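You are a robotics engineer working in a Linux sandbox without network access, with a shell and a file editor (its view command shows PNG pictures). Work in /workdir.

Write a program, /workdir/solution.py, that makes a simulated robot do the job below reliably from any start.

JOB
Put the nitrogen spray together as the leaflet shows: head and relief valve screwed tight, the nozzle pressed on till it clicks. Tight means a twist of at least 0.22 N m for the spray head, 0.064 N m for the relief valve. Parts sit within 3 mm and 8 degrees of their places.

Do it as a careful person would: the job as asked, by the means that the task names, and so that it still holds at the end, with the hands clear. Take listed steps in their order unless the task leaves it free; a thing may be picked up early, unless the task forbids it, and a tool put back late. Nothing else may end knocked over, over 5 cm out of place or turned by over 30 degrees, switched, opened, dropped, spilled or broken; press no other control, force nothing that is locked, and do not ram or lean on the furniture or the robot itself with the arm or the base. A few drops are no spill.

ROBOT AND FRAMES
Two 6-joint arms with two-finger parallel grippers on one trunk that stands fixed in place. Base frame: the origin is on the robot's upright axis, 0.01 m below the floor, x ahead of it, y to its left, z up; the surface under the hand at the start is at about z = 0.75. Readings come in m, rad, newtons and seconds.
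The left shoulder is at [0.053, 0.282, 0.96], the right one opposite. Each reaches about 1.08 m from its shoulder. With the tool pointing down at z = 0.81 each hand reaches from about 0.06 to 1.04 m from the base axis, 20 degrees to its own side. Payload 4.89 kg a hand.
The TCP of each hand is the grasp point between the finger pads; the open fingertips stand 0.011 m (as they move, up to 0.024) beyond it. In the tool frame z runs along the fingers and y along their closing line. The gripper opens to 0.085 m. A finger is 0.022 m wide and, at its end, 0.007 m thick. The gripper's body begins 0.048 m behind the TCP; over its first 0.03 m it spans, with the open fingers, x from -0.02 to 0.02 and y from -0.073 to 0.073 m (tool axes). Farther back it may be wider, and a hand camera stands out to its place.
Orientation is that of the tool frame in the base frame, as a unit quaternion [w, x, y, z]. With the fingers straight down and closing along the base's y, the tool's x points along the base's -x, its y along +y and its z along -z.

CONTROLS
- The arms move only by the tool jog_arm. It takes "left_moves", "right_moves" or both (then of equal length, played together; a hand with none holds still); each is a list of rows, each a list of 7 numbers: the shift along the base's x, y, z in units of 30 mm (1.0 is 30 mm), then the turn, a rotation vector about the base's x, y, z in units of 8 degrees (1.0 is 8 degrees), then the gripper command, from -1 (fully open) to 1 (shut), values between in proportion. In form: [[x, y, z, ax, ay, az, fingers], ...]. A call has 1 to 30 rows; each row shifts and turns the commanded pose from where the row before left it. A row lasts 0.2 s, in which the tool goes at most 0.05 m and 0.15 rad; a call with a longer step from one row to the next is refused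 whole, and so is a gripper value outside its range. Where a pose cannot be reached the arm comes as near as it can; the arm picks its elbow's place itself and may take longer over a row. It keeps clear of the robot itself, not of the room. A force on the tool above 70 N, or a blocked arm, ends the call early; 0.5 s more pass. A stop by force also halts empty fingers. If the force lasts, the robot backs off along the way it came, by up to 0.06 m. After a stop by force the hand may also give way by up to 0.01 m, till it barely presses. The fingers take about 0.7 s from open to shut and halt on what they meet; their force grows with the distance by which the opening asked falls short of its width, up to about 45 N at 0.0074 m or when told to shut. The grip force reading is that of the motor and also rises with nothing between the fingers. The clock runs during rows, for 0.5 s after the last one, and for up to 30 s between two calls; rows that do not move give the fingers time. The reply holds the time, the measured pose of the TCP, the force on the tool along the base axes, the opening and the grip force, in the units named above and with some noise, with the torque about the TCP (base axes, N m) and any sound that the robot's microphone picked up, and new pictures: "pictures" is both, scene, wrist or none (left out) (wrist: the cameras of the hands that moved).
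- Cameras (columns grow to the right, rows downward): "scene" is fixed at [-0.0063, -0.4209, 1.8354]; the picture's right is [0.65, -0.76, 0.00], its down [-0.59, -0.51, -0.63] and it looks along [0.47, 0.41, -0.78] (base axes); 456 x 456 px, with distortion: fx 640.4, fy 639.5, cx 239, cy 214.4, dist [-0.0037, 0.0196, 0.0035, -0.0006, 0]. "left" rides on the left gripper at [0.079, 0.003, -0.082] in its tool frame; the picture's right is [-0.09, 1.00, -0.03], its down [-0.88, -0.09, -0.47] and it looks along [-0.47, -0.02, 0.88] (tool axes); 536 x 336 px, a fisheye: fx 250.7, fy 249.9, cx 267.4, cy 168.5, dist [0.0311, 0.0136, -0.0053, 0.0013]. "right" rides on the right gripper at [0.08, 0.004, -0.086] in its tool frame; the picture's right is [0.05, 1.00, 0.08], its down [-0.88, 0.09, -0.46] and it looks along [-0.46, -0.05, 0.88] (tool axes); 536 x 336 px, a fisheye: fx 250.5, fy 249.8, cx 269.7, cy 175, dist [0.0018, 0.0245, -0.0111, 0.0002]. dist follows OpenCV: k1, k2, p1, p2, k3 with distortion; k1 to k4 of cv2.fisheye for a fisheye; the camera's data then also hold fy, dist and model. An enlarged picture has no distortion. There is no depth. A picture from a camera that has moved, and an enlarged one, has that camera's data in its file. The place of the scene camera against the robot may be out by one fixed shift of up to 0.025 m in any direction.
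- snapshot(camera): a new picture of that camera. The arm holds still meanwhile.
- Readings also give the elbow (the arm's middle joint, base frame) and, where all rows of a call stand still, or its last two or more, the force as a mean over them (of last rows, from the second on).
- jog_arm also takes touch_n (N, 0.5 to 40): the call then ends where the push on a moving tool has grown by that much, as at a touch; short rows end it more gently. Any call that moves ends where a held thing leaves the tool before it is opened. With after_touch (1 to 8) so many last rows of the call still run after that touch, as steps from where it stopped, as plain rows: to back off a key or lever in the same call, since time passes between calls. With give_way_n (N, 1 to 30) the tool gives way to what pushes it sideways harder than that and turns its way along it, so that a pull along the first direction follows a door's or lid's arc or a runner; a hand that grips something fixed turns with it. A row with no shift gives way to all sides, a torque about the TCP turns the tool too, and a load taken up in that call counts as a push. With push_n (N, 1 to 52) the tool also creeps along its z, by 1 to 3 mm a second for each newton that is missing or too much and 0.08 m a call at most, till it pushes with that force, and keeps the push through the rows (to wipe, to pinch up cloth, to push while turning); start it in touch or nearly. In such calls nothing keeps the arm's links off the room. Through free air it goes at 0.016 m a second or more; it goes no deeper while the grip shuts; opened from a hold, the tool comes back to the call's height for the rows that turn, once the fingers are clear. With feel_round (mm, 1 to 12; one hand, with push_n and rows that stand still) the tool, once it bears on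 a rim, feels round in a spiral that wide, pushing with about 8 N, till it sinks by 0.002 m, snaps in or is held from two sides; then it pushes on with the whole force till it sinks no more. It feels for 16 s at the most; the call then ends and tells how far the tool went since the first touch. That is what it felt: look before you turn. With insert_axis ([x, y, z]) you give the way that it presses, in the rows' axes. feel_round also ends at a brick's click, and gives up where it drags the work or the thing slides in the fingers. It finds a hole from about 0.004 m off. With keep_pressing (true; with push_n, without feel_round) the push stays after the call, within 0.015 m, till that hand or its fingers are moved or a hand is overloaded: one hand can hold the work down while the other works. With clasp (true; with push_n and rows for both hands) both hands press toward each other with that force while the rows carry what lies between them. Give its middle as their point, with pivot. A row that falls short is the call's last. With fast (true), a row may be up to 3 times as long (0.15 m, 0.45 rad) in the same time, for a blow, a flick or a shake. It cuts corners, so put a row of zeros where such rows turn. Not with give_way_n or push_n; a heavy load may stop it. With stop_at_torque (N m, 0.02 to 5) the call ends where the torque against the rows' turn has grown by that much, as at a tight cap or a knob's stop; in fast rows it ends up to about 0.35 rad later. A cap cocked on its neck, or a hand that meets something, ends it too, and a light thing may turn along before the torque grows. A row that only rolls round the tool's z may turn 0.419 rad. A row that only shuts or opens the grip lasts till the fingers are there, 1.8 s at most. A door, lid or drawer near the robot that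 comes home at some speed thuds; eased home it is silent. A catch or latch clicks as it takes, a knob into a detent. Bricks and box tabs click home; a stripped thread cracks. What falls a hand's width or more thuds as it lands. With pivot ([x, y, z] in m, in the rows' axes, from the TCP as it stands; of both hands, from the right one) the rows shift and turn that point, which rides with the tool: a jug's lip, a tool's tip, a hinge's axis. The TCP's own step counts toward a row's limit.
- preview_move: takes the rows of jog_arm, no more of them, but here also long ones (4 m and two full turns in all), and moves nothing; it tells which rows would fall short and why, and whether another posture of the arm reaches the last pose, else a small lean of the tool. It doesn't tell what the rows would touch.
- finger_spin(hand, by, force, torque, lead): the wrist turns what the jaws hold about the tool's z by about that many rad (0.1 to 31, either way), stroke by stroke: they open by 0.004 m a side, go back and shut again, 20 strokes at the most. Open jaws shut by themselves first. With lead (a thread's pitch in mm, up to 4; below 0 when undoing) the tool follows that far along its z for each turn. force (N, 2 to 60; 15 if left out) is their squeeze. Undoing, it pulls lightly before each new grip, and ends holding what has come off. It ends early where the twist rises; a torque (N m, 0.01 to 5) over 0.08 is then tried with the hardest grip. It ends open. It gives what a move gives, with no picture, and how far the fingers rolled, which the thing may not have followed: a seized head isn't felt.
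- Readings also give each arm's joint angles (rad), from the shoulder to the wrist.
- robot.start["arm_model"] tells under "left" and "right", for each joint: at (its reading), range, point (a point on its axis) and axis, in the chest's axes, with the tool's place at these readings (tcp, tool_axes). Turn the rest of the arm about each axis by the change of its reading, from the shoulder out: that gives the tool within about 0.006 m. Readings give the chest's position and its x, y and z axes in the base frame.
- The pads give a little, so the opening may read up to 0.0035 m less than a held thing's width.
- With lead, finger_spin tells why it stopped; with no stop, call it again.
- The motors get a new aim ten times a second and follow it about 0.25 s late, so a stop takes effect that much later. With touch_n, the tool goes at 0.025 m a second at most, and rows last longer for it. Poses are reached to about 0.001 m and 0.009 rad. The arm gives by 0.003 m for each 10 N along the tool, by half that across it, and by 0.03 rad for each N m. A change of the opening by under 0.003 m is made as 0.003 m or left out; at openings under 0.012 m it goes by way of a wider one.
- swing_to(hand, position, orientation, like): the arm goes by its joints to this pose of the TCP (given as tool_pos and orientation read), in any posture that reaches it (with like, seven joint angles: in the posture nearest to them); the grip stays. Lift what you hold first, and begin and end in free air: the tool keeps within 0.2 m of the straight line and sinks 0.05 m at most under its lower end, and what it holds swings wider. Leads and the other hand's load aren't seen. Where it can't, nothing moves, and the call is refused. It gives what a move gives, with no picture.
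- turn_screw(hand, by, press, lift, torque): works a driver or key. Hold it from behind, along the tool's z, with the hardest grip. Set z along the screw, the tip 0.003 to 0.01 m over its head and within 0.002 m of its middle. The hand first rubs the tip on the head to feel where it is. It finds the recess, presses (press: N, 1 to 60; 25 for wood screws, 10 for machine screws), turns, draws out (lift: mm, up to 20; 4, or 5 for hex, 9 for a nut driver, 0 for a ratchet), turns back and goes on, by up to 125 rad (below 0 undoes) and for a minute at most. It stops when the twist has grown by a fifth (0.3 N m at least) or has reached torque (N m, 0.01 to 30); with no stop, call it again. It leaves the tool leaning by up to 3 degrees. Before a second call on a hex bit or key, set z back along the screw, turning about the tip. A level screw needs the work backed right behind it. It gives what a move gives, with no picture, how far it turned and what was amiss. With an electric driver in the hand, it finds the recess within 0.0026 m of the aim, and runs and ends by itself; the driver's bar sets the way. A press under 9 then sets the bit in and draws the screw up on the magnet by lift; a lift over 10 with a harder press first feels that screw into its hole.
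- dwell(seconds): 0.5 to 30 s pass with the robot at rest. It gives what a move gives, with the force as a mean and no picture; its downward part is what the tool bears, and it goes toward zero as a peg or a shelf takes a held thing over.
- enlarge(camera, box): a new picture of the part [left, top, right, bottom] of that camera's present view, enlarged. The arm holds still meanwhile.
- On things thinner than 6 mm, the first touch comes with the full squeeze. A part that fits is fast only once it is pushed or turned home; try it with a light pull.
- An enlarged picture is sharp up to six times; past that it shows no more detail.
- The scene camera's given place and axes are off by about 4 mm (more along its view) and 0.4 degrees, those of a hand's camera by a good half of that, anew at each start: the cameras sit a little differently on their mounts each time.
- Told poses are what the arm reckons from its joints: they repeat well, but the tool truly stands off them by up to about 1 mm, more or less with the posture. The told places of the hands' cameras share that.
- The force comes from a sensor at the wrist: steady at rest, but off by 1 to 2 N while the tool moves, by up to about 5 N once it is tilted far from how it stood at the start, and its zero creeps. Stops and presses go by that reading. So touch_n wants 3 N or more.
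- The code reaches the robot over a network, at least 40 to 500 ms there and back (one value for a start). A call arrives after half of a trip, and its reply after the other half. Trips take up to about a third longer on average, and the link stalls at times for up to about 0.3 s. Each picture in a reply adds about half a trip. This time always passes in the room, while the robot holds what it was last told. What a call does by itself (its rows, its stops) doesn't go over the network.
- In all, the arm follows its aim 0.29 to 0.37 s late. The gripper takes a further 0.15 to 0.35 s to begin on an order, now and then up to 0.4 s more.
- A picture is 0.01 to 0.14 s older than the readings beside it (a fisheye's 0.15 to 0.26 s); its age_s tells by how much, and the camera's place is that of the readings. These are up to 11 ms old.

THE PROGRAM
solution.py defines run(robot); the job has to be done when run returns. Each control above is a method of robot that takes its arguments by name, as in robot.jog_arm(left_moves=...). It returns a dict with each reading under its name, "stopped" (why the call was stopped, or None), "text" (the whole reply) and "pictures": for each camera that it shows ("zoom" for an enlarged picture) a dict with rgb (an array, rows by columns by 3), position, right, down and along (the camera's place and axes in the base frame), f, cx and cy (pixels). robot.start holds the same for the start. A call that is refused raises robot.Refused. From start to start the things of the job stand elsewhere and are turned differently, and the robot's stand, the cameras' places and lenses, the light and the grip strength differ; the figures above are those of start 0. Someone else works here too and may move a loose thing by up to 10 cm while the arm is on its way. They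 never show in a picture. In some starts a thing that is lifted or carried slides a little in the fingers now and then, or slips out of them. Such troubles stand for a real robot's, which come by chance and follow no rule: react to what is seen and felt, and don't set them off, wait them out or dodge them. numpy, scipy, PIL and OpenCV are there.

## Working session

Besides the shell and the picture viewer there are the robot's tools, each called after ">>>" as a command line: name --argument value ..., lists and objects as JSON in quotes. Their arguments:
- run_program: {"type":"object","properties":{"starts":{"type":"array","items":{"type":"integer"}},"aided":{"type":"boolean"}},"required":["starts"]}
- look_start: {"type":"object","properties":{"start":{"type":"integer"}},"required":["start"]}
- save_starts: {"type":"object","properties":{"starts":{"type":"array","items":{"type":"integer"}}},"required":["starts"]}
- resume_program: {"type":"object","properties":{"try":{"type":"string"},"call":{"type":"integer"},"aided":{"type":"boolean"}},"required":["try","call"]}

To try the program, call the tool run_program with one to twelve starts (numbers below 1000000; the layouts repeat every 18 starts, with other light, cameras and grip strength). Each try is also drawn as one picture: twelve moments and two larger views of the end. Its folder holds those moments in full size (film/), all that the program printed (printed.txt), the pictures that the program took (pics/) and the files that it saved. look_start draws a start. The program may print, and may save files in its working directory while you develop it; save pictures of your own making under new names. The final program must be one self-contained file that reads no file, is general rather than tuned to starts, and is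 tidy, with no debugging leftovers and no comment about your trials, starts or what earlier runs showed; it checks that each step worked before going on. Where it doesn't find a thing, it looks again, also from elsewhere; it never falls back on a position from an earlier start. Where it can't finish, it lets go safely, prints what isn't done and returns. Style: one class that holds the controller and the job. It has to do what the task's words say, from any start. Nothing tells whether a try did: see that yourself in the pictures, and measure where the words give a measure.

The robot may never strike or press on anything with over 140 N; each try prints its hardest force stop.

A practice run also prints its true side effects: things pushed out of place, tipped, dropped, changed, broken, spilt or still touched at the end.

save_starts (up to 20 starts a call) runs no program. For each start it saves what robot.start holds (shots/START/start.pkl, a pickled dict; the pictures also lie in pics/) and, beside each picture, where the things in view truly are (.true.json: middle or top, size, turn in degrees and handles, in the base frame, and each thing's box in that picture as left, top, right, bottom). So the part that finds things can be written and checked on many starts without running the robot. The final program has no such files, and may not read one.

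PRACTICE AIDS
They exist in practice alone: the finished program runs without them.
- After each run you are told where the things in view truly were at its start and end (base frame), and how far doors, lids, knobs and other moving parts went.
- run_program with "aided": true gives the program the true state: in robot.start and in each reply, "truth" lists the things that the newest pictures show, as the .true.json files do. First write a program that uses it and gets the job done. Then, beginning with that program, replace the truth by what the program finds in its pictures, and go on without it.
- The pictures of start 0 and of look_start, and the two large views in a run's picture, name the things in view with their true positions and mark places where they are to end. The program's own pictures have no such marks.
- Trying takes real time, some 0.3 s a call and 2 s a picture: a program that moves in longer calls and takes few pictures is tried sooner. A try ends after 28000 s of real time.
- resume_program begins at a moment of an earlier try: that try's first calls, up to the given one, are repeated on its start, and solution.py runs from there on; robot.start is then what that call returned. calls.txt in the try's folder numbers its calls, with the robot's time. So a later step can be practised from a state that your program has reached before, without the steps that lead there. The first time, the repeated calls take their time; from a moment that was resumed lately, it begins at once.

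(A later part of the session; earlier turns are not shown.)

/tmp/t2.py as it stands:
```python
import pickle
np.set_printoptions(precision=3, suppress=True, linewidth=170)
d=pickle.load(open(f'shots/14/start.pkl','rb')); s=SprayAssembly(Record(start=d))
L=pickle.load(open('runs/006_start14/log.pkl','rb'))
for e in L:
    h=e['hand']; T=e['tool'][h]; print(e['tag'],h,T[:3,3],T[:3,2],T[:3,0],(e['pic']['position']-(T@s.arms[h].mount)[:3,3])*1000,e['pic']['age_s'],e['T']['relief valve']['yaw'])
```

```bash
cd /workdir; ls; ls dev; cat dev/dbg.py; cat dev/mk.sh; cat dev/t1.py; cat dev/t2.py; wc -l dev/m*.py
```

```text
__pycache__
dev
pics
runs
shots
solution.py
start0
view
H.pkl
aimev.py
bak1
bak2
bak3
cal.pkl
chk.py
cramp.py
dbg.py
ed.py
far.py
go.sh
m0.py
m1.py
m2.py
m3.py
m4.py
m5.py
m9.py
map.py
mc.py
mk.sh
o.sh
off.py
old
pose.pkl
pose_true.pkl
show.py
spill.py
t1.py
t2.py
t3.py
t4.py
tile.py

import pickle, time, traceback
np.set_printoptions(precision=4, suppress=True, linewidth=190)
NAMES=dict(ring='sealing ring',tube='dip tube',head='spray head',valve='relief valve',nozzle='spray nozzle',canister='spray canister')
CEN=dict(ring=(0,0,2.5),tube=(0,0,58),head=(0,5.2,28),valve=(0,0,11),nozzle=(15.2,0,23.8),canister=(0,0,60.5))
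LIMIT=760
def mm(v): return '['+' '.join('%.1f'%(1000*x) for x in np.ravel(v))+']'
def draw(s,v,items,size=300,txt=''):
    k=2; im=cv2.resize(np.clip(v.rgb*115/np.median(v.rgb),0,255).astype(np.uint8),None,fx=k,fy=k); A=[]
    for name,pose in items:
        r=s.edges(v,s.outline(v,name,pose),pose,0); px=(s.project(v,placed(pose,r[:,:3]))+.5)*k-.5; e=s.misfit(v,pose,r)
        for p,ok,x in zip(px,r[:,6],e): cv2.circle(im,tuple((p*8).astype(int)),20,(0,255,0) if ok and abs(x)<2 else (255,0,255),-1,cv2.LINE_AA,3)
    im=cv2.resize(im,(size,size),interpolation=cv2.INTER_AREA); cv2.putText(im,txt,(3,12),0,.45,(255,255,0)); return im
class Debug(SprayAssembly):
    def __init__(s,robot):
        super().__init__(robot); s.T={t['name']:t for t in robot.start.get('truth') or []}; s.n=0; s.V=[]; s.k=0; s.fits=[]
    def p(s,*a): print('%4d %4.0fs'%(s.n,s.reading['time_s']),*a,file=open('log.txt','a'),flush=True)
    def state(s): return pickle.loads(pickle.dumps(s.state0()))
    def state0(s): return dict(reading={k:v for k,v in s.reading.items() if k!='pictures'},arms={h:Record(**{**vars(a),'lens':{**a.lens,'rgb':np.zeros(a.lens['rgb'].shape[:2]+(0,))}}) for h,a in s.arms.items()},scale=s.scale,poses=dict(s.poses),leaflet=s.leaflet,solids=dict(s.solids),shapes=dict(s.shapes),fitted=dict(s.fitted),T=s.T)
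    def dump(s,tag,items,st,**kw):
        s.k+=1; f='%02d_%s'%(s.k,tag); V=s.V[-6:]
        pickle.dump(dict(st=st,views=[{**vars(v),'tints':{},'camera':v.cam0,'rgb':cv2.imencode('.jpg',v.rgb.round().astype(np.uint8),[1,97,7,0x111111])[1]} for v in V],**kw),open(f+'.pkl','wb'))
        if V: cv2.imwrite(f+'.jpg',np.hstack([draw(s,v,items,400,f) for v in V])[...,::-1])
        return f
    def call(s,control,**a):
        r=super().call(control,**a); s.n+=1
        if s.n==LIMIT: raise RuntimeError('TEST LIMIT')
        for t in r.get('truth') or []: s.T[t['name']]=t
        if s.trace is not None: s.trace.append((-np.degrees(turn_between(s.t0,s.tool(s.th))[2]),r[s.th+'_wrist_torque'][2]))
        if r['stopped'] and 'as much as was asked' not in r['stopped'] and 'torque grew' not in r['stopped']: s.p('STOP',r['stopped'][:110])
        ex=[l for l in r['text'].split('\n') if not l.startswith(('left','right','chest','time_s','taken')) and 'times; it has' not in l and 'stops so far' not in l and l!=r['stopped']]
        if ex: s.p('TEXT',ex)
        return r
    def zoom(s,*a):
        v=super().zoom(*a); v.cam0=v.camera; s.V.append(v); return v
    def fit(s,name,*a,**k):
        f=super().fit(name,*a,**k); s.fits.append((name,f,len(a)<4 and not k)); return f
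    def err(s,name,pose):
        t=s.T.get(NAMES[name]); o='at %s ax %s'%(pose[:3,3].round(3),pose[:3,2].round(2))
        return o+(' err %s tilt %s'%(mm(placed(pose,s.metres(CEN[name]))-t['centre']),t['tilt']) if t else '')
    def st(s,h,tag=''):
        r=s.reading; s.p(tag,s.tool(h)[:3,3],'yaw %.1f'%np.degrees(bearing(s.tool(h)[:3,0])),'F',r[h+'_contact_force'],'T',r[h+'_wrist_torque'],'w',r[h+'_gripper_width'],r[h+'_finger_force'])
    def overview(s,c):
        s.V=[]; r=super().overview(c); s.p('overview',len(r),s.dump('overview',[],s.state())); return r
    def calibrate(s,h,views):
        r=super().calibrate(h,views); t=s.T.get('spray canister'); s.p('cal',h,r,t and mm(r[:3]-[*t['centre'][:2],t['foot_top_z'][1]]),mm(s.arms[h].correction[:3,3])); return r
    def inspect(s,name,near,expected=None):
        s.V=[]; s.fits=[]; st=s.state(); r=super().inspect(name,near,expected)
        F=sorted([f for n,f,full in s.fits if full and n==name],key=lambda f:-f.match)
        f=s.dump('inspect_'+name,[(name,F[0].pose)] if F else [],st,name=name,near=near,expected=expected)
        alt=[g.match for g in F if g.pose[:3,2]@F[0].pose[:3,2]<.8]
        s.p(f,r,*(['m %.2f alt %.2f'%(F[0].match,max(alt+[0])),s.err(name,F[0].pose)] if F else ['nothing near',near])); return r
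    def route(s,h,g):
        r=super().route(h,g)
        if r is None: s.p('no route',h,g[:3,3],s.clearance(h,np.array([s.tool(h),g])))
        return r
    def pick(s,name,way):
        s.V=[]; s.fits=[]; st=s.state(); p0=s.poses[name]; r=super().pick(name,way); F=max([f for n,f,_ in s.fits if n==name],key=lambda f:f.match)
        s.p(s.dump('pick_'+name,[(name,F.pose)],st,way=way),r,way.hand,'tilt %.0f cam %.1f open %.0f'%(np.degrees(np.arcsin(-way.hold[2,2])),way.hold[2,0],way.opening*1000),'m %.2f'%F.match,'moved',mm((F.pose-p0)[:3,3]),'w',s.width(way.hand),s.reading[way.hand+'_finger_force']); return r
    def take_aim(s,h):
        s.V=[]; s.fits=[]; st=pickle.loads(pickle.dumps(s.state())); n=s.arms[h].held; p0=s.held_pose(h); c0=s.poses['canister']; r=super().take_aim(h); p=s.held_pose(h)
        s.p(s.dump('aim_'+n,[(n,p),('canister',s.poses['canister'])],st,hand=h),r,'can',[round(float(f.match),2) for k,f,_ in s.fits if k=='canister'],mm((s.poses['canister']-c0)[:2,3]),s.dz,'part',[round(float(f.match),2) for k,f,full in s.fits if k==n and full],mm((p-p0)[:3,3]@s.tool(h)[:3,:3]),'%.1fdeg'%np.degrees(norm(turn_between(p,p0)))); return r
    def rise(s,h,by,**o):
        r=super().rise(h,by,**o); n=s.arms[h].held
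        if by<0 and n and 'touch_n' in o: s.p('  touch' if r else '  no touch',n,mm((s.held_pose(h)-s.seat(n,'loose'))[:3,3]))
        return r
    def put_down(s,h):
        n=s.arms[h].held; super().put_down(h); s.p('put down',n,s.poses[n][:3,3])
    def mount(s,n):
        super().mount(n); s.p('MOUNTED',n,mm((s.poses[n]-s.seat(n,'loose'))[:3,3]),'cpu %.0f'%time.process_time()); pickle.dump(s.state(),open('state_%d.pkl'%s.n,'wb'))

    def run_down(s,h,thread,angle,free):
        a=s.tool(h); r0=s.posture(h,a[None]).roll[0]; r=super().run_down(h,thread,angle,free); b=s.tool(h)
        s.p('  run',h,r,'%.0f of %.0f'%(np.degrees(s.posture(h,b[None]).roll[0]-r0),np.degrees(angle)),'z %.1f'%((a[2,3]-s.floor)/s.scale*1000),mm((b-a)[:3,3]),'F',s.reading[h+'_contact_force'],'T',s.reading[h+'_wrist_torque'],'w',s.width(h)); return r
    def tighten(s,h,thread,angle,free,m):
        s.trace=[]; s.th=h; s.t0=s.tool(h); r=super().tighten(h,thread,angle,free,m); T=s.trace; s.trace=None
        s.p('  tighten %.3f'%r,'zero %.3f'%free.torque,' '.join('%.0f'%(100*(t-free.torque)) for a,t in T),'%.0fdeg'%T[-1][0],'F',s.reading[h+'_contact_force'],mm((s.tool(h)-s.t0)[:3,3])); return r
    trace=None
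    def is_home(s,n):
        r=super().is_home(n); s.p('HOME',n,r,mm((s.poses[n]-s.seat(n,'home'))[:3,3]),'%.1f'%np.degrees(turn_between(s.poses[n],s.seat(n,'home'))[2])); s.tr('canister','head',n) if n!='head' else s.tr('canister',n); return r
    def fit_part(s,n):
        super().fit_part(n); s.p('DONE',n); pickle.dump(s.state(),open('state_%d.pkl'%s.n,'wb'))
    def press(s,n):
        s.p('press: off %.0f'%np.degrees(turn_between(s.poses[n],s.seat(n,'home'))[2])); r=super().press(n); s.p('pressed',r); return r
    def track_canister(s,views,needed=1):
        c0=s.poses['canister']; k=len(s.fits); r=super().track_canister(views,needed); c=s.poses['canister']
        s.dz=r and round(1000*r.too_high,1)
        if len(views)==1 and not s.arms[views[0].hand].held:
            s.V=views; t=s.T.get('spray canister')
            s.p('  ',s.dump('track',[('canister',c)],s.state()),[round(float(f.match),2) for _,f,_ in s.fits[k:]],mm((c-c0)[:2,3]),'%.1fdeg'%np.degrees(turn_between(c0,c)[2]),t and (t['yaw'],t['tilt']))
        return r
    def lower_to(s,h,g):
        r=super().lower_to(h,g); d=(s.tool(h)-g)[:3,3]
        if not r or norm(d)>.0012: s.p('  lower',r,mm(d),s.reading[h+'_contact_force'])
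        return r
    def shove(s,n):
        mv=s.move
        def move(h,*a,**k):
            if k.get('touch_n')==8: s.st(h,'  shove %s from h=%.1f z=%s'%(n,1000*s.pad_height(s.tool(h)[None],0)[0],s.tool(h)[:3,2].round(2)))
            r=mv(h,*a,**k)
            if k.get('touch_n')==8:
                s.st(h,'  shove to '+r[:70]); s.V=[]; s.zoom(h,s.tool(h)[:3,3],.1); s.dump('shove_'+n,[],s.state())
            return r
        s.move=move; super().shove(n); del s.move
    def dislodge(s,n):
        s.p('DISLODGE',n); super().dislodge(n); s.p('  dislodged',s.poses[n][:3,3])
    def fetch(s,n):
        g=s.grip
        def grip(h,o):
            r=g(h,o); s.st(h,'  fetch grip %.3f z=%s'%(o,s.tool(h)[:3,2].round(2))); return r
        s.grip=grip; r=super().fetch(n); del s.grip; return r
    def close_on(s,h,w):
        r=super().close_on(h,w); F=s.reading[h+'_contact_force']
        if not r or norm(np.array(F))>7: s.p('  close',r,'%.1f'%(w*1000),s.width(h),F)
        return r
    def restore(s,f):
        d=pickle.load(open('/workdir/runs/'+f,'rb')); st=d.get('st',d)
        for k in 'arms scale poses leaflet solids shapes fitted'.split(): setattr(s,k,st[k])
        return d
    def tr(s,*ns):
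        s.p('  TRUE',*['%s %s yaw %s tilt %s %s|'%(n,t['centre'],t['yaw'],t['tilt'],t['foot_top_z']) for n in ns for t in [s.T.get(NAMES[n])] if t])
def resumed(robot,f):
    st=int(f.split('start')[1].split('/')[0]); real=robot.start
    first=pickle.load(open('/workdir/shots/%d/start.pkl'%(st%18),'rb'))
    s=Debug(Record(start=first)); s.robot=robot; s.reading.update(real); s.T={}; return s,s.restore(f)
#!/bin/bash
cd /workdir; cat dev/m[0-8].py dev/dbg.py - > solution.py; python3 -m py_compile solution.py

def run(robot):
    s=Debug(robot)
    try: s.assemble()
    except Exception: s.p(traceback.format_exc(limit=-2)); print(traceback.format_exc(limit=-2))
    s.p('END cpu %.0f'%time.process_time())

def undo(robot,f,name,plan):
    s,_=resumed(robot,f)
    try:
        grips=(2,pi/2) if name=='head' else (72,)
        hand=s.nearer_first(s.poses[name][:3,3])[0]
        poses,back,on=s.strokes(name,hand,*grips)
        free=s.take_hold(name,hand,poses[np.minimum(back,on+1).argmax()],8)
        s.tr('canister','head','valve'); t0=s.tool(hand)
        for step,push,count in plan:
            s.follow(hand,[],rest=5,push_n=push); out=[]
            for k in range(count):
                s.follow(hand,[spun(s.tool(hand),radians(step))],rest=0,push_n=push)
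                out.append('%.0f:%.0f'%(-np.degrees(turn_between(t0,s.tool(hand))[2]),100*(s.load(hand).torque-free.torque)))
            print(name,step,' '.join(out),mm((s.tool(hand)-t0)[:3,3]),s.news)
            s.zoom(hand,s.poses[name][:3,3],.2); print([s.T[NAMES[n]]['yaw'] for n in ('canister','head','valve')])
    except Exception: print(traceback.format_exc(limit=-2))
  266 dev/m0.py
  290 dev/m1.py
  272 dev/m2.py
  241 dev/m3.py
  470 dev/m4.py
  164 dev/m5.py
    4 dev/m9.py
   21 dev/map.py
   35 dev/mc.py
 1763 total
```

```bash
cd /workdir; cat dev/m0.py dev/m1.py
```

```text
"""Assembles the nitrogen spray: sealing ring, dip tube, head, relief valve, nozzle."""

import heapq
import itertools
from types import SimpleNamespace as Record

import cv2
import numpy as np
from numpy import pi, radians
from numpy.linalg import inv
from scipy import ndimage
from scipy.optimize import least_squares
from scipy.spatial import ConvexHull, KDTree
from scipy.spatial.transform import Rotation

X, Y, Z = np.eye(3)
PARTS = ("ring", "tube", "head", "valve", "nozzle")  # in the leaflet's order
HANDS = ("left", "right")
OTHER = {"left": "right", "right": "left"}
WIDE_OPEN = 0.085
HALF_FINGER = 0.011
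PAD_SPHERES = 40
ARM_GIVE = 0.00055  # m by which the aim has to lead the tool for each N of push
TORQUE_NOISE = 0.04  # N m by which a single reading may be too high
LEAFLET_WIDTH, LEAFLET_HEIGHT = 0.42, 0.265
SPOUT_ROOT, SPOUT_AXIS = np.array([[3.9, 0, 35.2], [0.948, 0, 0.317]])  # on the nozzle, mm
RING_WALL = 22.3  # mm from its middle
LONGEST_SLIDE = 0.027  # m by which a carried part may come to hang lower in the fingers
GOOD_MATCH = 0.42  # share of a thing's outline that has to lie on edges of the pictures

# Motions that a fit may use: rows of a shift and a turn, in base axes.
ANY_WAY = np.eye(6)
SHIFT, SLIDE, SLIDE_AND_TURN, UPRIGHT = (ANY_WAY[rows] for rows in ([0, 1, 2], [0, 1], [0, 1, 5], [0, 1, 2, 5]))


def norm(v):
    return np.sqrt(dot(v, v))


def dot(a, b):
    return np.einsum("...i,...i", a, b)


def unit(v):
    return v / np.maximum(norm(v), 1e-12)[..., None]


def heading(angle):
    return np.stack([np.cos(angle), np.sin(angle), np.zeros_like(angle, float)], axis=-1)


def angles(count):
    return np.arange(count) * 2 * pi / count


def bearing(v):
    return np.arctan2(v[..., 1], v[..., 0])


def wrap(angle):
    return (angle + pi) % (2 * pi) - pi


def directions(count, rises):
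    """Straight up, and count directions all round for each angle over the horizon, in degrees."""
    return np.vstack([Z, *[np.cos(rise) * heading(angles(count)) + np.sin(rise) * Z for rise in radians(rises)]])


def turned(vector):
    return Rotation.from_rotvec(vector).as_matrix()


def turn_between(a, b):
    """Rotation vector, in base axes, that takes pose a to pose b."""
    return Rotation.from_matrix(b[..., :3, :3] @ np.swapaxes(a[..., :3, :3], -1, -2)).as_rotvec()


def pose_of(place=np.zeros(3), axes=np.eye(3)):
    """4 x 4 pose, or a stack of them."""
    place = np.asarray(place, float)
    pose = np.zeros(np.broadcast_shapes(place.shape[:-1], axes.shape[:-2]) + (4, 4))
    pose[..., :3, :3], pose[..., :3, 3], pose[..., 3, 3] = axes, place, 1
    return pose


def camera_pose(picture):
    return pose_of(picture["position"], np.array([picture[axis] for axis in ("right", "down", "along")]).T)


def axes_of(z, x):
    """Axes with the given z, and x as near to the given x as may be."""
    z, x = np.broadcast_arrays(unit(z), x)
    y = unit(np.cross(z, x))
    return np.stack([np.cross(y, z), y, z], axis=-1)


def shifted(pose, shift):
    return pose_of(pose[..., :3, 3] + shift, pose[..., :3, :3])


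def spun(pose, angle):
    """The pose turned about its own z."""
    return pose @ pose_of(axes=turned(np.multiply.outer(angle, Z)))


def placed(pose, points):
    """A point, or rows of points, of the pose's frame in the base frame."""
    if np.ndim(points) == 1:
        return pose[..., :3, :3] @ points + pose[..., :3, 3]
    return points @ np.swapaxes(pose[..., :3, :3], -1, -2) + pose[..., None, :3, 3]


def grid(low, high, step):
    return np.stack(np.meshgrid(*[np.arange(a, b, step) for a, b in zip(low, high)], indexing="ij"), axis=-1)


def cylinder_gap(points, start, end, radius):
    """Signed distance of points from a flat-ended cylinder."""
    length, off = norm(end - start), points - (start + end) / 2
    along = off @ (end - start) / length
    out = np.sqrt(np.abs(dot(off, off) - along ** 2)) - radius
    along = np.abs(along) - length / 2
    return np.where((out > 0) & (along > 0), np.sqrt(out ** 2 + along ** 2), np.maximum(out, along))


def hidden_by(faces, eye, points):
    """Whether a convex body lies between the eye and each point."""
    a, b = faces[:, :3] @ eye + faces[:, 3] - 0.0003, points @ faces[:, :3].T + faces[:, 3] - 0.0003
    share = a / (a - b + 1e-12)
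    return np.where(b < a, share, 0).max(axis=1) < np.minimum(np.where(b > a, share, 1).min(axis=1), 1)


def sample(image, pixels):
    return cv2.remap(image, np.float32(pixels), None, cv2.INTER_LINEAR, borderMode=cv2.BORDER_REPLICATE)


def finger_length(opening):
    """How far the fingertips stand beyond the TCP."""
    return np.interp(opening, [0, 0.008, 0.02, 0.04, 0.06, 0.085], [0.0238, 0.0242, 0.0239, 0.0223, 0.0187, 0.0106])


def hand_spheres(opening):
    """Gripper and camera as rows of x, y, z, radius in the tool frame; the first PAD_SPHERES are the pads."""
    half, tip = opening / 2, finger_length(opening)
    swing = np.interp(opening, [0, WIDE_OPEN], [0.68, -0.12])
    knuckle = np.array([0.0306 + 0.0317 * np.cos(swing), -0.084 + 0.0317 * np.sin(swing)])
    outer, inner = np.array([half + 0.0253, tip - 0.051]), np.array([half + 0.0078, tip - 0.045])
    quarter = [(x, half + y, tip - 0.0005, 0.0005) for x in (0.0035, 0.0105) for y in (0.0005, 0.0065)]
    quarter += [(x, half + 0.0035, tip - back, 0.0037) for x in (0.0025, 0.0073) for back in (0.0037, 0.010)]
    quarter += [(0.006, half + r, tip - back, r) for back, r in ((0.018, 0.0055), (0.029, 0.0065))]
    quarter += [(0.006, *p, 0.008) for p in np.linspace(outer, knuckle, 4)]
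    quarter += [(0.012, *p, 0.008) for p in np.linspace(inner, (0.0127, -0.077), 4)[:3]]
    spheres = [(i * x, j * y, z, r) for x, y, z, r in quarter for i in (1, -1) for j in (1, -1)]
    spheres += [(0, y, -0.085, 0.029) for y in (0.017, -0.017)]
    spheres += [(0, 0, -0.104, 0.042), (0, 0, -0.13, 0.043), (-0.036, 0, -0.125, 0.02)]
    spheres += [(0.055, 0, -0.112, 0.017), (0.085, 0, -0.096, 0.025)]
    return np.array(spheres)


def hand_boxes(opening):
    """Corners of boxes, in the tool frame, that cover the gripper in a picture."""
    half, tip = 500 * opening, 1000 * finger_length(opening)
    boxes = [box((-42, 42), (-45, 45), (-140, -78)), box((-21, 21), (-45, 45), (-80, -62))]
    for side in (1, -1):
        boxes += [np.vstack([box((-11.5, 11.5), (side * (half - 0.3), side * (half + thick)), (z,))
                             for z, thick in ((tip + 0.5, 8), (tip - 45, 17))]),
                  box((-21, 21), (side * (half + 1), side * (half + 45)), (-85, tip - 37))]
    return boxes


def lathe(*profile, foot=(0, 0, 0), axis=Z):
    """Points of a round body, from (radius, height) pairs; all in mm."""
    around = heading(angles(48)) @ axes_of(axis, Y).T
    return np.vstack([foot + radius * around + height * axis for radius, height in profile]) / 1000


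def box(xs, ys, zs):
    return np.array(list(itertools.product(xs, ys, zs))) / 1000


def piece(points, tint=None, outlined=True):
    """A convex piece of a thing, the colour that sets it off from its ground, and whether its outline shows."""
    solid = np.ptp(points, axis=0).min() > 0
    faces = np.unique(ConvexHull(points).equations.round(6), axis=0) if solid else None
    return Record(points=points, faces=faces, tint=tint, outlined=outlined)


def post(radius, low, high, x=0, y=0):
    return (x, y, low), (x, y, high), radius


def handle(width, front, tilts=(-40, -25, -12, 0, 12, 24, 35, 48, 58, 75, 90), kind="across", early=0, to_mount=False):
    """A place to grip a part by; in mm and degrees.

    front is the height of the fingertips on the part, tilts are those of the fingers from square to its axis,
    and early is how far over its seat it has to be let go, if it can be mounted in this grip.
    """
    return Record(width=width, front=front, tilts=tilts, kind=kind, early=early, to_mount=to_mount)


DRAWN_BACK = pose_of(-0.04 * Z)

# The things at full size, in mm, each upright on its own origin.
#   pieces: what the cameras see; bulk: cylinders to keep clear of; middle: height of its coloured part's middle;
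#   span: its largest extent; handles: places to grip it by, the best first;
#   rests: rises of its axis, in degrees, at which it can be put down;
#   seat: the thing it goes on, the place there, the heights at which it is clear above the seat, is about to
#   enter it, sits on it loosely and is home, and the push (N) with which it is set on;
#   crown: how it is gripped from above on its seat: width, height of the fingertips, opening;
#   thread: pitch; push (N) and last torque (N m) for running it down; push, step and torque for tightening it.
THINGS = {
    "board": Record(
        pieces=[piece(box((-250, 250), (-110, 110), (0,)), "board")],
        bulk=[post(19, 0, 106, -130, 40), post(3.5, 0, 12, 190, -50),
              ((-154, -85, 3), (-154, -16, 3), 4), ((-136, -85, 3), (-136, -16, 3), 4)],
        middle=0),
    "canister": Record(
        pieces=[piece(lathe((10.9, 121)), "dark"), piece(lathe((18, 104), (18, 120.6)), outlined=False),
                piece(lathe((29, 0), (29, 101), (26, 104)), outlined=False)],
        bulk=[post(34, 0, 9), post(29.5, 0, 103), post(18, 103, 121)],
        middle=121, span=60, handles=[handle(36, 107)]),
    "ring": Record(
        pieces=[piece(lathe((27, 0.2), (27.5, 0.7), (27.5, 4.3), (27, 4.8)), "red")],
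        bulk=[post(27.5, 0, 5)],
        middle=2.5, span=55, rests=[90],
        handles=[handle(10.3, 1, kind="wall", early=15, to_mount=True)],
        seat=Record(on="canister", x=0, clear=195, mouth=121, loose=105, home=105, push=3.5)),
    "tube": Record(
        pieces=[piece(lathe((1.7, 0), (2.8, 1), (2.8, 89)), "brass"),
                piece(lathe((6.25, 100.7), (6.25, 115.5)), "brass"),
                piece(lathe((14.8, 98), (14.8, 100.7))), piece(lathe((8.5, 89), (10.35, 91), (10.35, 98)))],
        bulk=[post(2.8, 0, 89), post(10.4, 89, 98), post(14.8, 98, 100.7), post(6.25, 100.7, 116)],
        middle=65, span=116, rests=[7],
        handles=[handle(12.5, 102.5, to_mount=True), *[handle(5.6, front) for front in (63, 40, 17)]],
        seat=Record(on="canister", x=0, clear=135, mouth=32, loose=23, home=23, push=3.5)),
    "head": Record(
        pieces=[piece(lathe((28.2, 0), (28.2, 31.3), (26.7, 32.8)), "dark"),
                piece(box((-26, 26), (-7.8, 7.8), (33.2, 45.4))),
                piece(lathe((2.9, 45.8), (2.9, 53.3), (2, 54.3), foot=(-18, 0, 0)), "brass"),
                piece(lathe((2.9, 45.8), (2.9, 54.1), (2, 55.1), foot=(18, 0, 0))),
                piece(np.vstack([box((-4.5, 4.5), (7,), (41.7, 42.3)), box((-4.5, 4.5), (37.1,), (51.6, 52.2))]))],
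        bulk=[post(28, 0, 33), ((-26, 0, 38), (26, 0, 38), 9), post(3, 45, 55, -18), post(3, 45, 55, 18),
              ((-2.5, 7, 40), (-2.5, 38, 50), 2.3), ((2.5, 7, 40), (2.5, 38, 50), 2.3)],
        middle=18, span=75, rests=[90, 0], handles=[handle(55, 9, to_mount=True)],
        seat=Record(on="canister", x=0, clear=150, mouth=124, loose=116.6, home=111.3, push=3.5),
        crown=(55, 34, 90), thread=Record(pitch=2.5, push=15, snug=0.1, final_push=45, step=radians(1), tight=0.22)),
    "valve": Record(
        pieces=[piece(lathe((8.6, 0), (9.3, 0.7), (9.1, 10), (8.8, 18.8), (5.5, 20.8), (0, 22.3)), "brass"),
                piece(lathe((3.2, -0.35)))],
        bulk=[post(9, 0, 22)],
        middle=10.5, span=24, rests=[0, 90],
        handles=[handle(18, 2, to_mount=True), *[handle(22, front, [0], "endwise") for front in (-11, -17, -5)]],
        seat=Record(on="head", x=-18, clear=65, mouth=54.3, loose=49, home=45.7, push=3.5),
        crown=(18, 6, 27), thread=Record(pitch=1, push=8, snug=0.06, final_push=11, step=radians(2), tight=0.064)),
    "nozzle": Record(
        pieces=[piece(lathe((5.7, 0), (6.3, 0.6), (6.3, 17.6), (3, 21.8)), "blue"),
                piece(lathe((1.4, 20), (1.4, 30))),
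                piece(lathe((1.4, 2), (1.4, 34), foot=SPOUT_ROOT, axis=SPOUT_AXIS))],
        bulk=[post(6.3, 0, 20), post(1.5, 20, 34), ((1, 0, 34), (37, 0, 46), 1.5)],
        middle=10, span=55, rests=[0, 90],
        handles=[handle(12.6, 2, to_mount=True), *[handle(2.8, front, [0], "spout") for front in (2, 9, 16)]],
        seat=Record(on="head", x=18, clear=66, mouth=55.3, loose=52.3, home=45.7, push=14),
        crown=(2.8, 22.8, 20)),
}


class SprayAssembly:
    """Controls both arms and their cameras, and does the job."""

    def __init__(self, robot):
        self.robot = robot
        self.reading = dict(robot.start)
        self.random = np.random.default_rng(0)
        self.arms = {hand: self.measure_arm(hand) for hand in HANDS}
        self.scale = 0.96  # size of the things against THINGS, till it is measured
        self.poses = {"board": pose_of(0.77 * Z)}
        self.leaflet = np.array([[-1, 0, 0, -0.33], [0, 0, 1, 1.02]])  # till it is found, all room over the table
        self.solids = {}
        self.shapes = {name: thing.pieces for name, thing in THINGS.items()}
        self.fitted = {}  # poses of the parts on the canister, in its frame
        self.news = ""  # sounds and stops since the last part was picked up

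    # ---------------------------------------------------------------- what stands where

    def metres(self, millimetres):
        return np.multiply(millimetres, self.scale / 1000)

    @property
    def floor(self):
        return self.poses["board"][2, 3]

    def middle(self, name, pose):
        return placed(pose, self.metres(THINGS[name].middle * Z))

    def focus(self, name, pose):
        """The middle of what shows of a thing: of an upright tube, only its top does."""
        return placed(pose, self.metres(102 * Z)) if name == "tube" and pose[2, 2] > 0.85 else self.middle(name, pose)

    def note(self, name, pose):
        self.poses[name] = pose
        self.solids[name] = [(*placed(pose, self.metres([start, end])), self.metres(radius))
                             for start, end, radius in THINGS[name].bulk]
        if name == "canister":
            for part, place in self.fitted.items():
                self.note(part, pose @ place)

    def count_as_fitted(self, name, fitted=True):
        """Makes the part one with the canister, for the cameras too, or loose again."""
        self.fitted[name] = inv(self.poses["canister"]) @ self.poses[name]
        if not fitted:
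            del self.fitted[name]
        self.shapes["canister"] = THINGS["canister"].pieces + [
            piece(placed(place, self.scale * each.points) / self.scale, each.tint)
            for part, place in self.fitted.items() for each in THINGS[part].pieces if each.faces is not None]

    def spheres(self, name, pose):
        """The thing as rows of x, y, z, radius."""
        rows = []
        for start, end, radius in THINGS[name].bulk:
            size = min(radius, norm(np.subtract(end, start)) / 2)
            inset = size * unit(np.subtract(end, start))
            points = np.linspace(start + inset, end - inset, 2 if size < radius else 6)
            points = points[:, None] + (radius - size) * heading(angles(8 if size < radius else 1))
            rows.append(np.insert(placed(pose, self.metres(points.reshape(-1, 3))), 3, self.metres(size), axis=1))
        return np.vstack(rows)

    def height(self, points):
        """Distance of points from the board and the table."""
        local = placed(inv(self.poses["board"]), points)
        out, up = norm(np.maximum(abs(local[..., :2]) - self.metres([250, 110]), 0)), local[..., 2]
        return np.where(out > 0, np.minimum(np.hypot(out, np.maximum(up, 0)), up + self.metres(8)), up)

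    def gap(self, points, ignore=()):
        """Distance of points from the things that stand on the table."""
        gap = (points @ self.leaflet[:, :3].T - self.leaflet[:, 3]).max(axis=-1)
        for name, cylinders in self.solids.items():
            for cylinder in cylinders if name not in ignore else ():
                gap = np.minimum(gap, cylinder_gap(points, *cylinder))
        return gap

    # ---------------------------------------------------------------- arms

    def measure_arm(self, hand):
        model, picture = self.reading["arm_model"][hand], self.reading["pictures"][hand]
        base, shoulder, _, elbow, forearm_end, knuckle, _ = np.array(model["point"])
        across = np.array(model["axis"][1])
        tcp, along = np.array(model["tcp"]), np.array(model["tool_axes"][2])
        return Record(
            base=base + self.reading["chest position"], offset=(knuckle - base) @ across,
            upper=norm(np.cross(elbow - shoulder, across)), fore=norm(np.cross(forearm_end - elbow, across)),
            link=norm(np.cross(tcp - knuckle, along)), length=(tcp - knuckle) @ along,
            opening=WIDE_OPEN, held=None, hold=None,
            lens=picture, mount=inv(self.tool(hand)) @ camera_pose(picture), correction=np.eye(4), white=np.ones(3))

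    def tool(self, hand):
        w, x, y, z = self.reading[f"{hand}_orientation"]
        return pose_of(self.reading[f"{hand}_tool_pos"], Rotation.from_quat([x, y, z, w]).as_matrix())

    def width(self, hand):
        return self.reading[f"{hand}_gripper_width"]

    def nearer_first(self, point):
        return sorted(HANDS, key=lambda hand: norm(point - self.arms[hand].base))

    def overreach(self, points):
        """By how much points lie too far off for either hand to get there with its fingers straight down."""
        return np.min([np.hypot(np.sqrt(abs(norm(off[..., :2]) ** 2 - arm.offset ** 2)) - arm.link, off[..., 2])
                       - 0.99 * (arm.upper + arm.fore)
                       for arm in self.arms.values() for off in [points + arm.length * Z - arm.base]], axis=0)

    def posture(self, hand, poses):
        """For a stack of tool poses: the angle left to the nearest limit, the joints, and the arm as spheres."""
        arm = self.arms[hand]
        side = np.sign(arm.offset)
        x, z = poses[:, :3, 0], poses[:, :3, 2]
        centre = poses[:, :3, 3] - arm.length * z
        off = centre - arm.base
        pan = bearing(off) - np.arcsin(np.clip(arm.offset / norm(off[:, :2]), -1, 1))
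        ahead, inward = heading(pan), side * heading(pan + pi / 2)
        link = side * unit(np.cross(z, inward))
        knuckle = centre - arm.link * link
        out, up = dot(knuckle - arm.base, ahead), knuckle[:, 2] - arm.base[2]
        fold = np.arccos(np.clip((out ** 2 + up ** 2 - arm.upper ** 2 - arm.fore ** 2)
                                 / (2 * arm.upper * arm.fore), -1, 1))
        lean = np.arctan2(out, up) - np.arctan2(arm.fore * np.sin(fold), arm.upper + arm.fore * np.cos(fold))
        nod = lean + fold + np.arctan2(link[:, 2], dot(link, ahead))
        bend = np.arccos(np.clip(dot(z, inward), -1, 1))
        roll = np.arctan2(dot(np.cross(x, link), z), -dot(x, link))
        slack = np.min([fold - 0.22, 2.6 - fold, 4.55 - nod, 5 * (out - 0.15), np.sin(bend) - 0.3, 2.96 - abs(roll)], 0)

        elbow = arm.base + arm.upper * (np.sin(lean)[:, None] * ahead + np.cos(lean)[:, None] * Z)
        wide = abs(arm.offset) * inward
        links = [(arm.base + wide, elbow + wide, 0.066, 9), (elbow + 1.25 * wide, elbow, 0.078, 4),
                 (elbow, knuckle - wide, 0.056, 10), (knuckle - 1.2 * wide, knuckle, 0.054, 5),
                 (knuckle - 0.025 * link, centre, 0.054, 4), (centre - 0.025 * z, centre + 0.085 * z, 0.05, 4)]
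        points = np.concatenate([np.linspace(a, b, count, axis=1) for a, b, _, count in links], axis=1)
        radii = np.concatenate([[radius] * count for *_, radius, count in links])
        return Record(slack=slack, joints=np.stack([pan, lean, fold, nod, bend, roll], axis=-1), roll=roll,
                      points=points, radii=radii)

    def arm_gap(self, hand, points):
        """Distance of points from an arm as it stands."""
        pose, spheres = self.tool(hand), hand_spheres(self.width(hand))
        arm = self.posture(hand, pose[None])
        centres = np.vstack([arm.points[0], placed(pose, spheres[:, :3])])
        square = dot(points, points)[..., None] - 2 * points @ centres.T + dot(centres, centres)
        return (np.sqrt(np.abs(square)) - np.append(arm.radii, spheres[:, 3])).min(axis=-1)

    def clearance(self, hand, poses, slack=0.0):
        """Free room round arm, hand and load at each pose of a journey; -1 where it is out of reach."""
        arm, spheres, body = self.arms[hand], hand_spheres(self.width(hand)), self.posture(hand, poses)
        points, radii = [placed(poses, spheres[:, :3]), body.points], [spheres[:, 3], body.radii]
        if arm.held:
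            load = self.spheres(arm.held, inv(arm.hold))
            points += [placed(poses, load[:, :3]) - slide * Z for slide in (0, LONGEST_SLIDE)]
            radii += 2 * [load[:, 3]]
        points = np.concatenate(points, axis=1)
        gap = np.min([self.gap(points, [arm.held]), self.height(points), self.arm_gap(OTHER[hand], points) - 0.02], 0)
        return np.where(body.slack > slack, (gap - np.concatenate(radii)).min(axis=1), -1)

    def pad_height(self, poses, opening):
        pads = hand_spheres(opening)[:PAD_SPHERES]
        return (self.height(placed(poses, pads[:, :3])) - pads[:, 3]).min(axis=1)

    def elbow_room(self, hand, poses, opening, ignore=()):
        """Room to spare at each working pose, where the pads may come close to things; below 0 if there is none."""
        spheres, body = hand_spheres(opening), self.posture(hand, poses)
        points = np.concatenate([placed(poses, spheres[:, :3]), body.points], axis=1)
        radii = np.append(spheres[:, 3], body.radii)
        pad = np.arange(len(radii)) < PAD_SPHERES
        gap, height = self.gap(points, ignore) - radii, self.height(points) - radii
        spare = np.where(pad, 4 * (gap + 0.001), np.minimum(gap, height) - np.where(radii > 0.01, 0.008, 0.0025))
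        return np.where((body.slack > 0.06) & (height.min(axis=1) > 0), spare.min(axis=1), -1)

    def effort(self, hand, poses):
        """A measure of how far the arm has to move to each pose."""
        joints = self.posture(hand, np.array([self.tool(hand), *poses])).joints
        return abs(joints[1:] - joints[0]) @ [0.5, 0.3, 0.2, 0.15, 0.25, 0.25]

    def line(self, hand, start, end, step=0.012):
        """Poses along a straight line, rolling the way round that the wrist allows."""
        a, b = start[:3, 2], end[:3, 2]
        swing = unit(np.cross(a, b)) * np.arctan2(norm(np.cross(a, b)), a @ b)
        rest = (turned(swing) @ start[:3, :3]).T @ end[:3, :3]
        wrist = np.diff(self.posture(hand, np.array([start, end])).roll)[0]
        roll = wrist + wrap(bearing(rest[:, 0]) - wrist)
        shift = end[:3, 3] - start[:3, 3]
        count = int(max(norm(shift), 0.22 * np.hypot(norm(swing), roll)) / step) + 1
        share = np.linspace(0, 1, count + 1)[:, None]
        return spun(pose_of(start[:3, 3] + share * shift, turned(share * swing) @ start[:3, :3]), share[:, 0] * roll)

    def route(self, hand, goal):
        """Corners of a free way to the goal, or None."""
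        ends, base = np.array([self.tool(hand), goal]), self.arms[hand].base
        slack = min(self.posture(hand, ends).slack[0] - 0.02, 0)
        room = self.clearance(hand, ends, slack)
        if room[1] < 0.002:
            return None
        nodes = []
        for end in ends:
            nodes += [shifted(end, -0.05 * end[:3, 2])]
            for lift, pull in ((0.04, 0), (0.09, 0), (0.15, 0), (0.22, 0), (0.09, 0.08), (0.2, 0.1), (0.3, 0.2)):
                nodes += list(pose_of(end[:3, 3] + lift * Z + pull * unit(base - end[:3, 3]), ends[:, :3, :3]))
        for _ in range(30):
            place = ends[self.random.integers(2), :3, 3] + self.random.uniform([-0.25, -0.25, 0], [0.1, 0.25, 0.3])
            nodes += [pose_of(place, axes_of(-Z, heading(self.random.uniform(-pi, pi))))]
        nodes = np.array(nodes)
        nodes = np.concatenate([ends, nodes[self.clearance(hand, nodes) > 0.02]])
        cost = norm(nodes[:, None, :3, 3] - nodes[:, :3, 3]) + 0.03
        cost += 0.1 * np.array([norm(turn_between(node, nodes)) for node in nodes])
        queue, done = [(0, 0, [0])], set()
        while queue:
            _, spent, way = heapq.heappop(queue)
            if way[-1] in done:
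                continue
            if len(way) > 1:
                poses = self.line(hand, nodes[way[-2]], nodes[way[-1]])
                from_ends = norm(poses[:, None, :3, 3] - ends[:, :3, 3])
                need = np.minimum((room - 0.002 + 0.1 * from_ends).min(axis=1), 0.018)
                if any((self.clearance(hand, poses[::skip], slack) < need[::skip]).any() for skip in (4, 1)):
                    continue
            if way[-1] == 1:
                return nodes[way[1:]]
            done.add(way[-1])
            for k in set(range(len(nodes))) - done:
                further = spent + cost[way[-1], k]
                heapq.heappush(queue, (further + cost[k, 1], further, way + [k]))
        return None

    def call(self, control, **arguments):
        reply = getattr(self.robot, control)(**arguments)
        self.reading.update(reply)
        sounds = [line for line in reply["text"].splitlines() if line.startswith("heard")]
        self.news += "".join(sounds) + (reply["stopped"] or "")
        return reply

    def follow(self, hand, poses, rest=1, **options):
        """Jogs through the poses, then stands still for some rows; returns why it stopped early, or ""."""
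        poses = [self.tool(hand), *poses]
        poses = np.array(poses + poses[-1:] * rest)
        rows = np.column_stack([np.diff(poses[:, :3, 3], axis=0) / 0.03,
                                turn_between(poses[:-1], poses[1:]) / radians(8),
                                np.full(len(poses) - 1, 1 - 2 * self.arms[hand].opening / WIDE_OPEN)])
        for batch in np.array_split(rows, -(-len(rows) // 30)):
            stopped = self.call("jog_arm", **{f"{hand}_moves": batch.tolist()}, **options)["stopped"]
            if stopped:
                return stopped
        return ""

    def move(self, hand, *corners, step=0.03, **options):
        """Straight lines from corner to corner."""
        corners = [self.tool(hand), *corners]
        poses = np.concatenate([self.line(hand, a, b, step) for a, b in zip(corners, corners[1:])])
        return self.follow(hand, poses[1:], **options)

    def rise(self, hand, by, **options):
        return self.move(hand, shifted(self.tool(hand), by * Z), **{"step": 0.012, **options})

    def settle(self, hand, goal, within=0.0005):
        for _ in range(6):
            if norm((self.tool(hand) - goal)[:3, 3] * [1, 1, 0.6]) < within or self.move(hand, goal, touch_n=6):
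                break

    def travel(self, hand, goal, **options):
        """Goes to the goal by a free way; tells whether it got there."""
        corners = self.route(hand, goal)
        return (corners is not None and not self.move(hand, *corners, **options)
                and norm((self.tool(hand) - goal)[:3, 3]) < 0.015)

    def go_to_best(self, hand, poses, cost):
        """Travels to the cheapest of the poses that is free; returns its index, or None."""
        order, tries = np.argsort(cost), 0
        for first in range(0, len(order), 30):
            batch = order[first:first + 30]
            for index in batch[self.clearance(hand, poses[batch]) > 0.025][:1]:
                if self.travel(hand, poses[index], rest=5):
                    return index
                tries += 1
                if tries == 4:
                    return None
        return None

    def grip(self, hand, opening):
        self.arms[hand].opening = float(np.clip(opening, 0, WIDE_OPEN))
        self.follow(hand, [])
        return self.width(hand)

    def park(self, hand):
        goal = pose_of([0.55, 0.55 * np.sign(self.arms[hand].base[1]), 1.12], axes_of(-Z, -X))
        return norm((self.tool(hand) - goal)[:3, 3]) < 0.02 or self.travel(hand, goal)

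    def make_room(self, hand):
        """Parks the other hand, and this one first if it bars that one's way."""
        if not self.park(OTHER[hand]) and self.park(hand):
            self.park(OTHER[hand])
```

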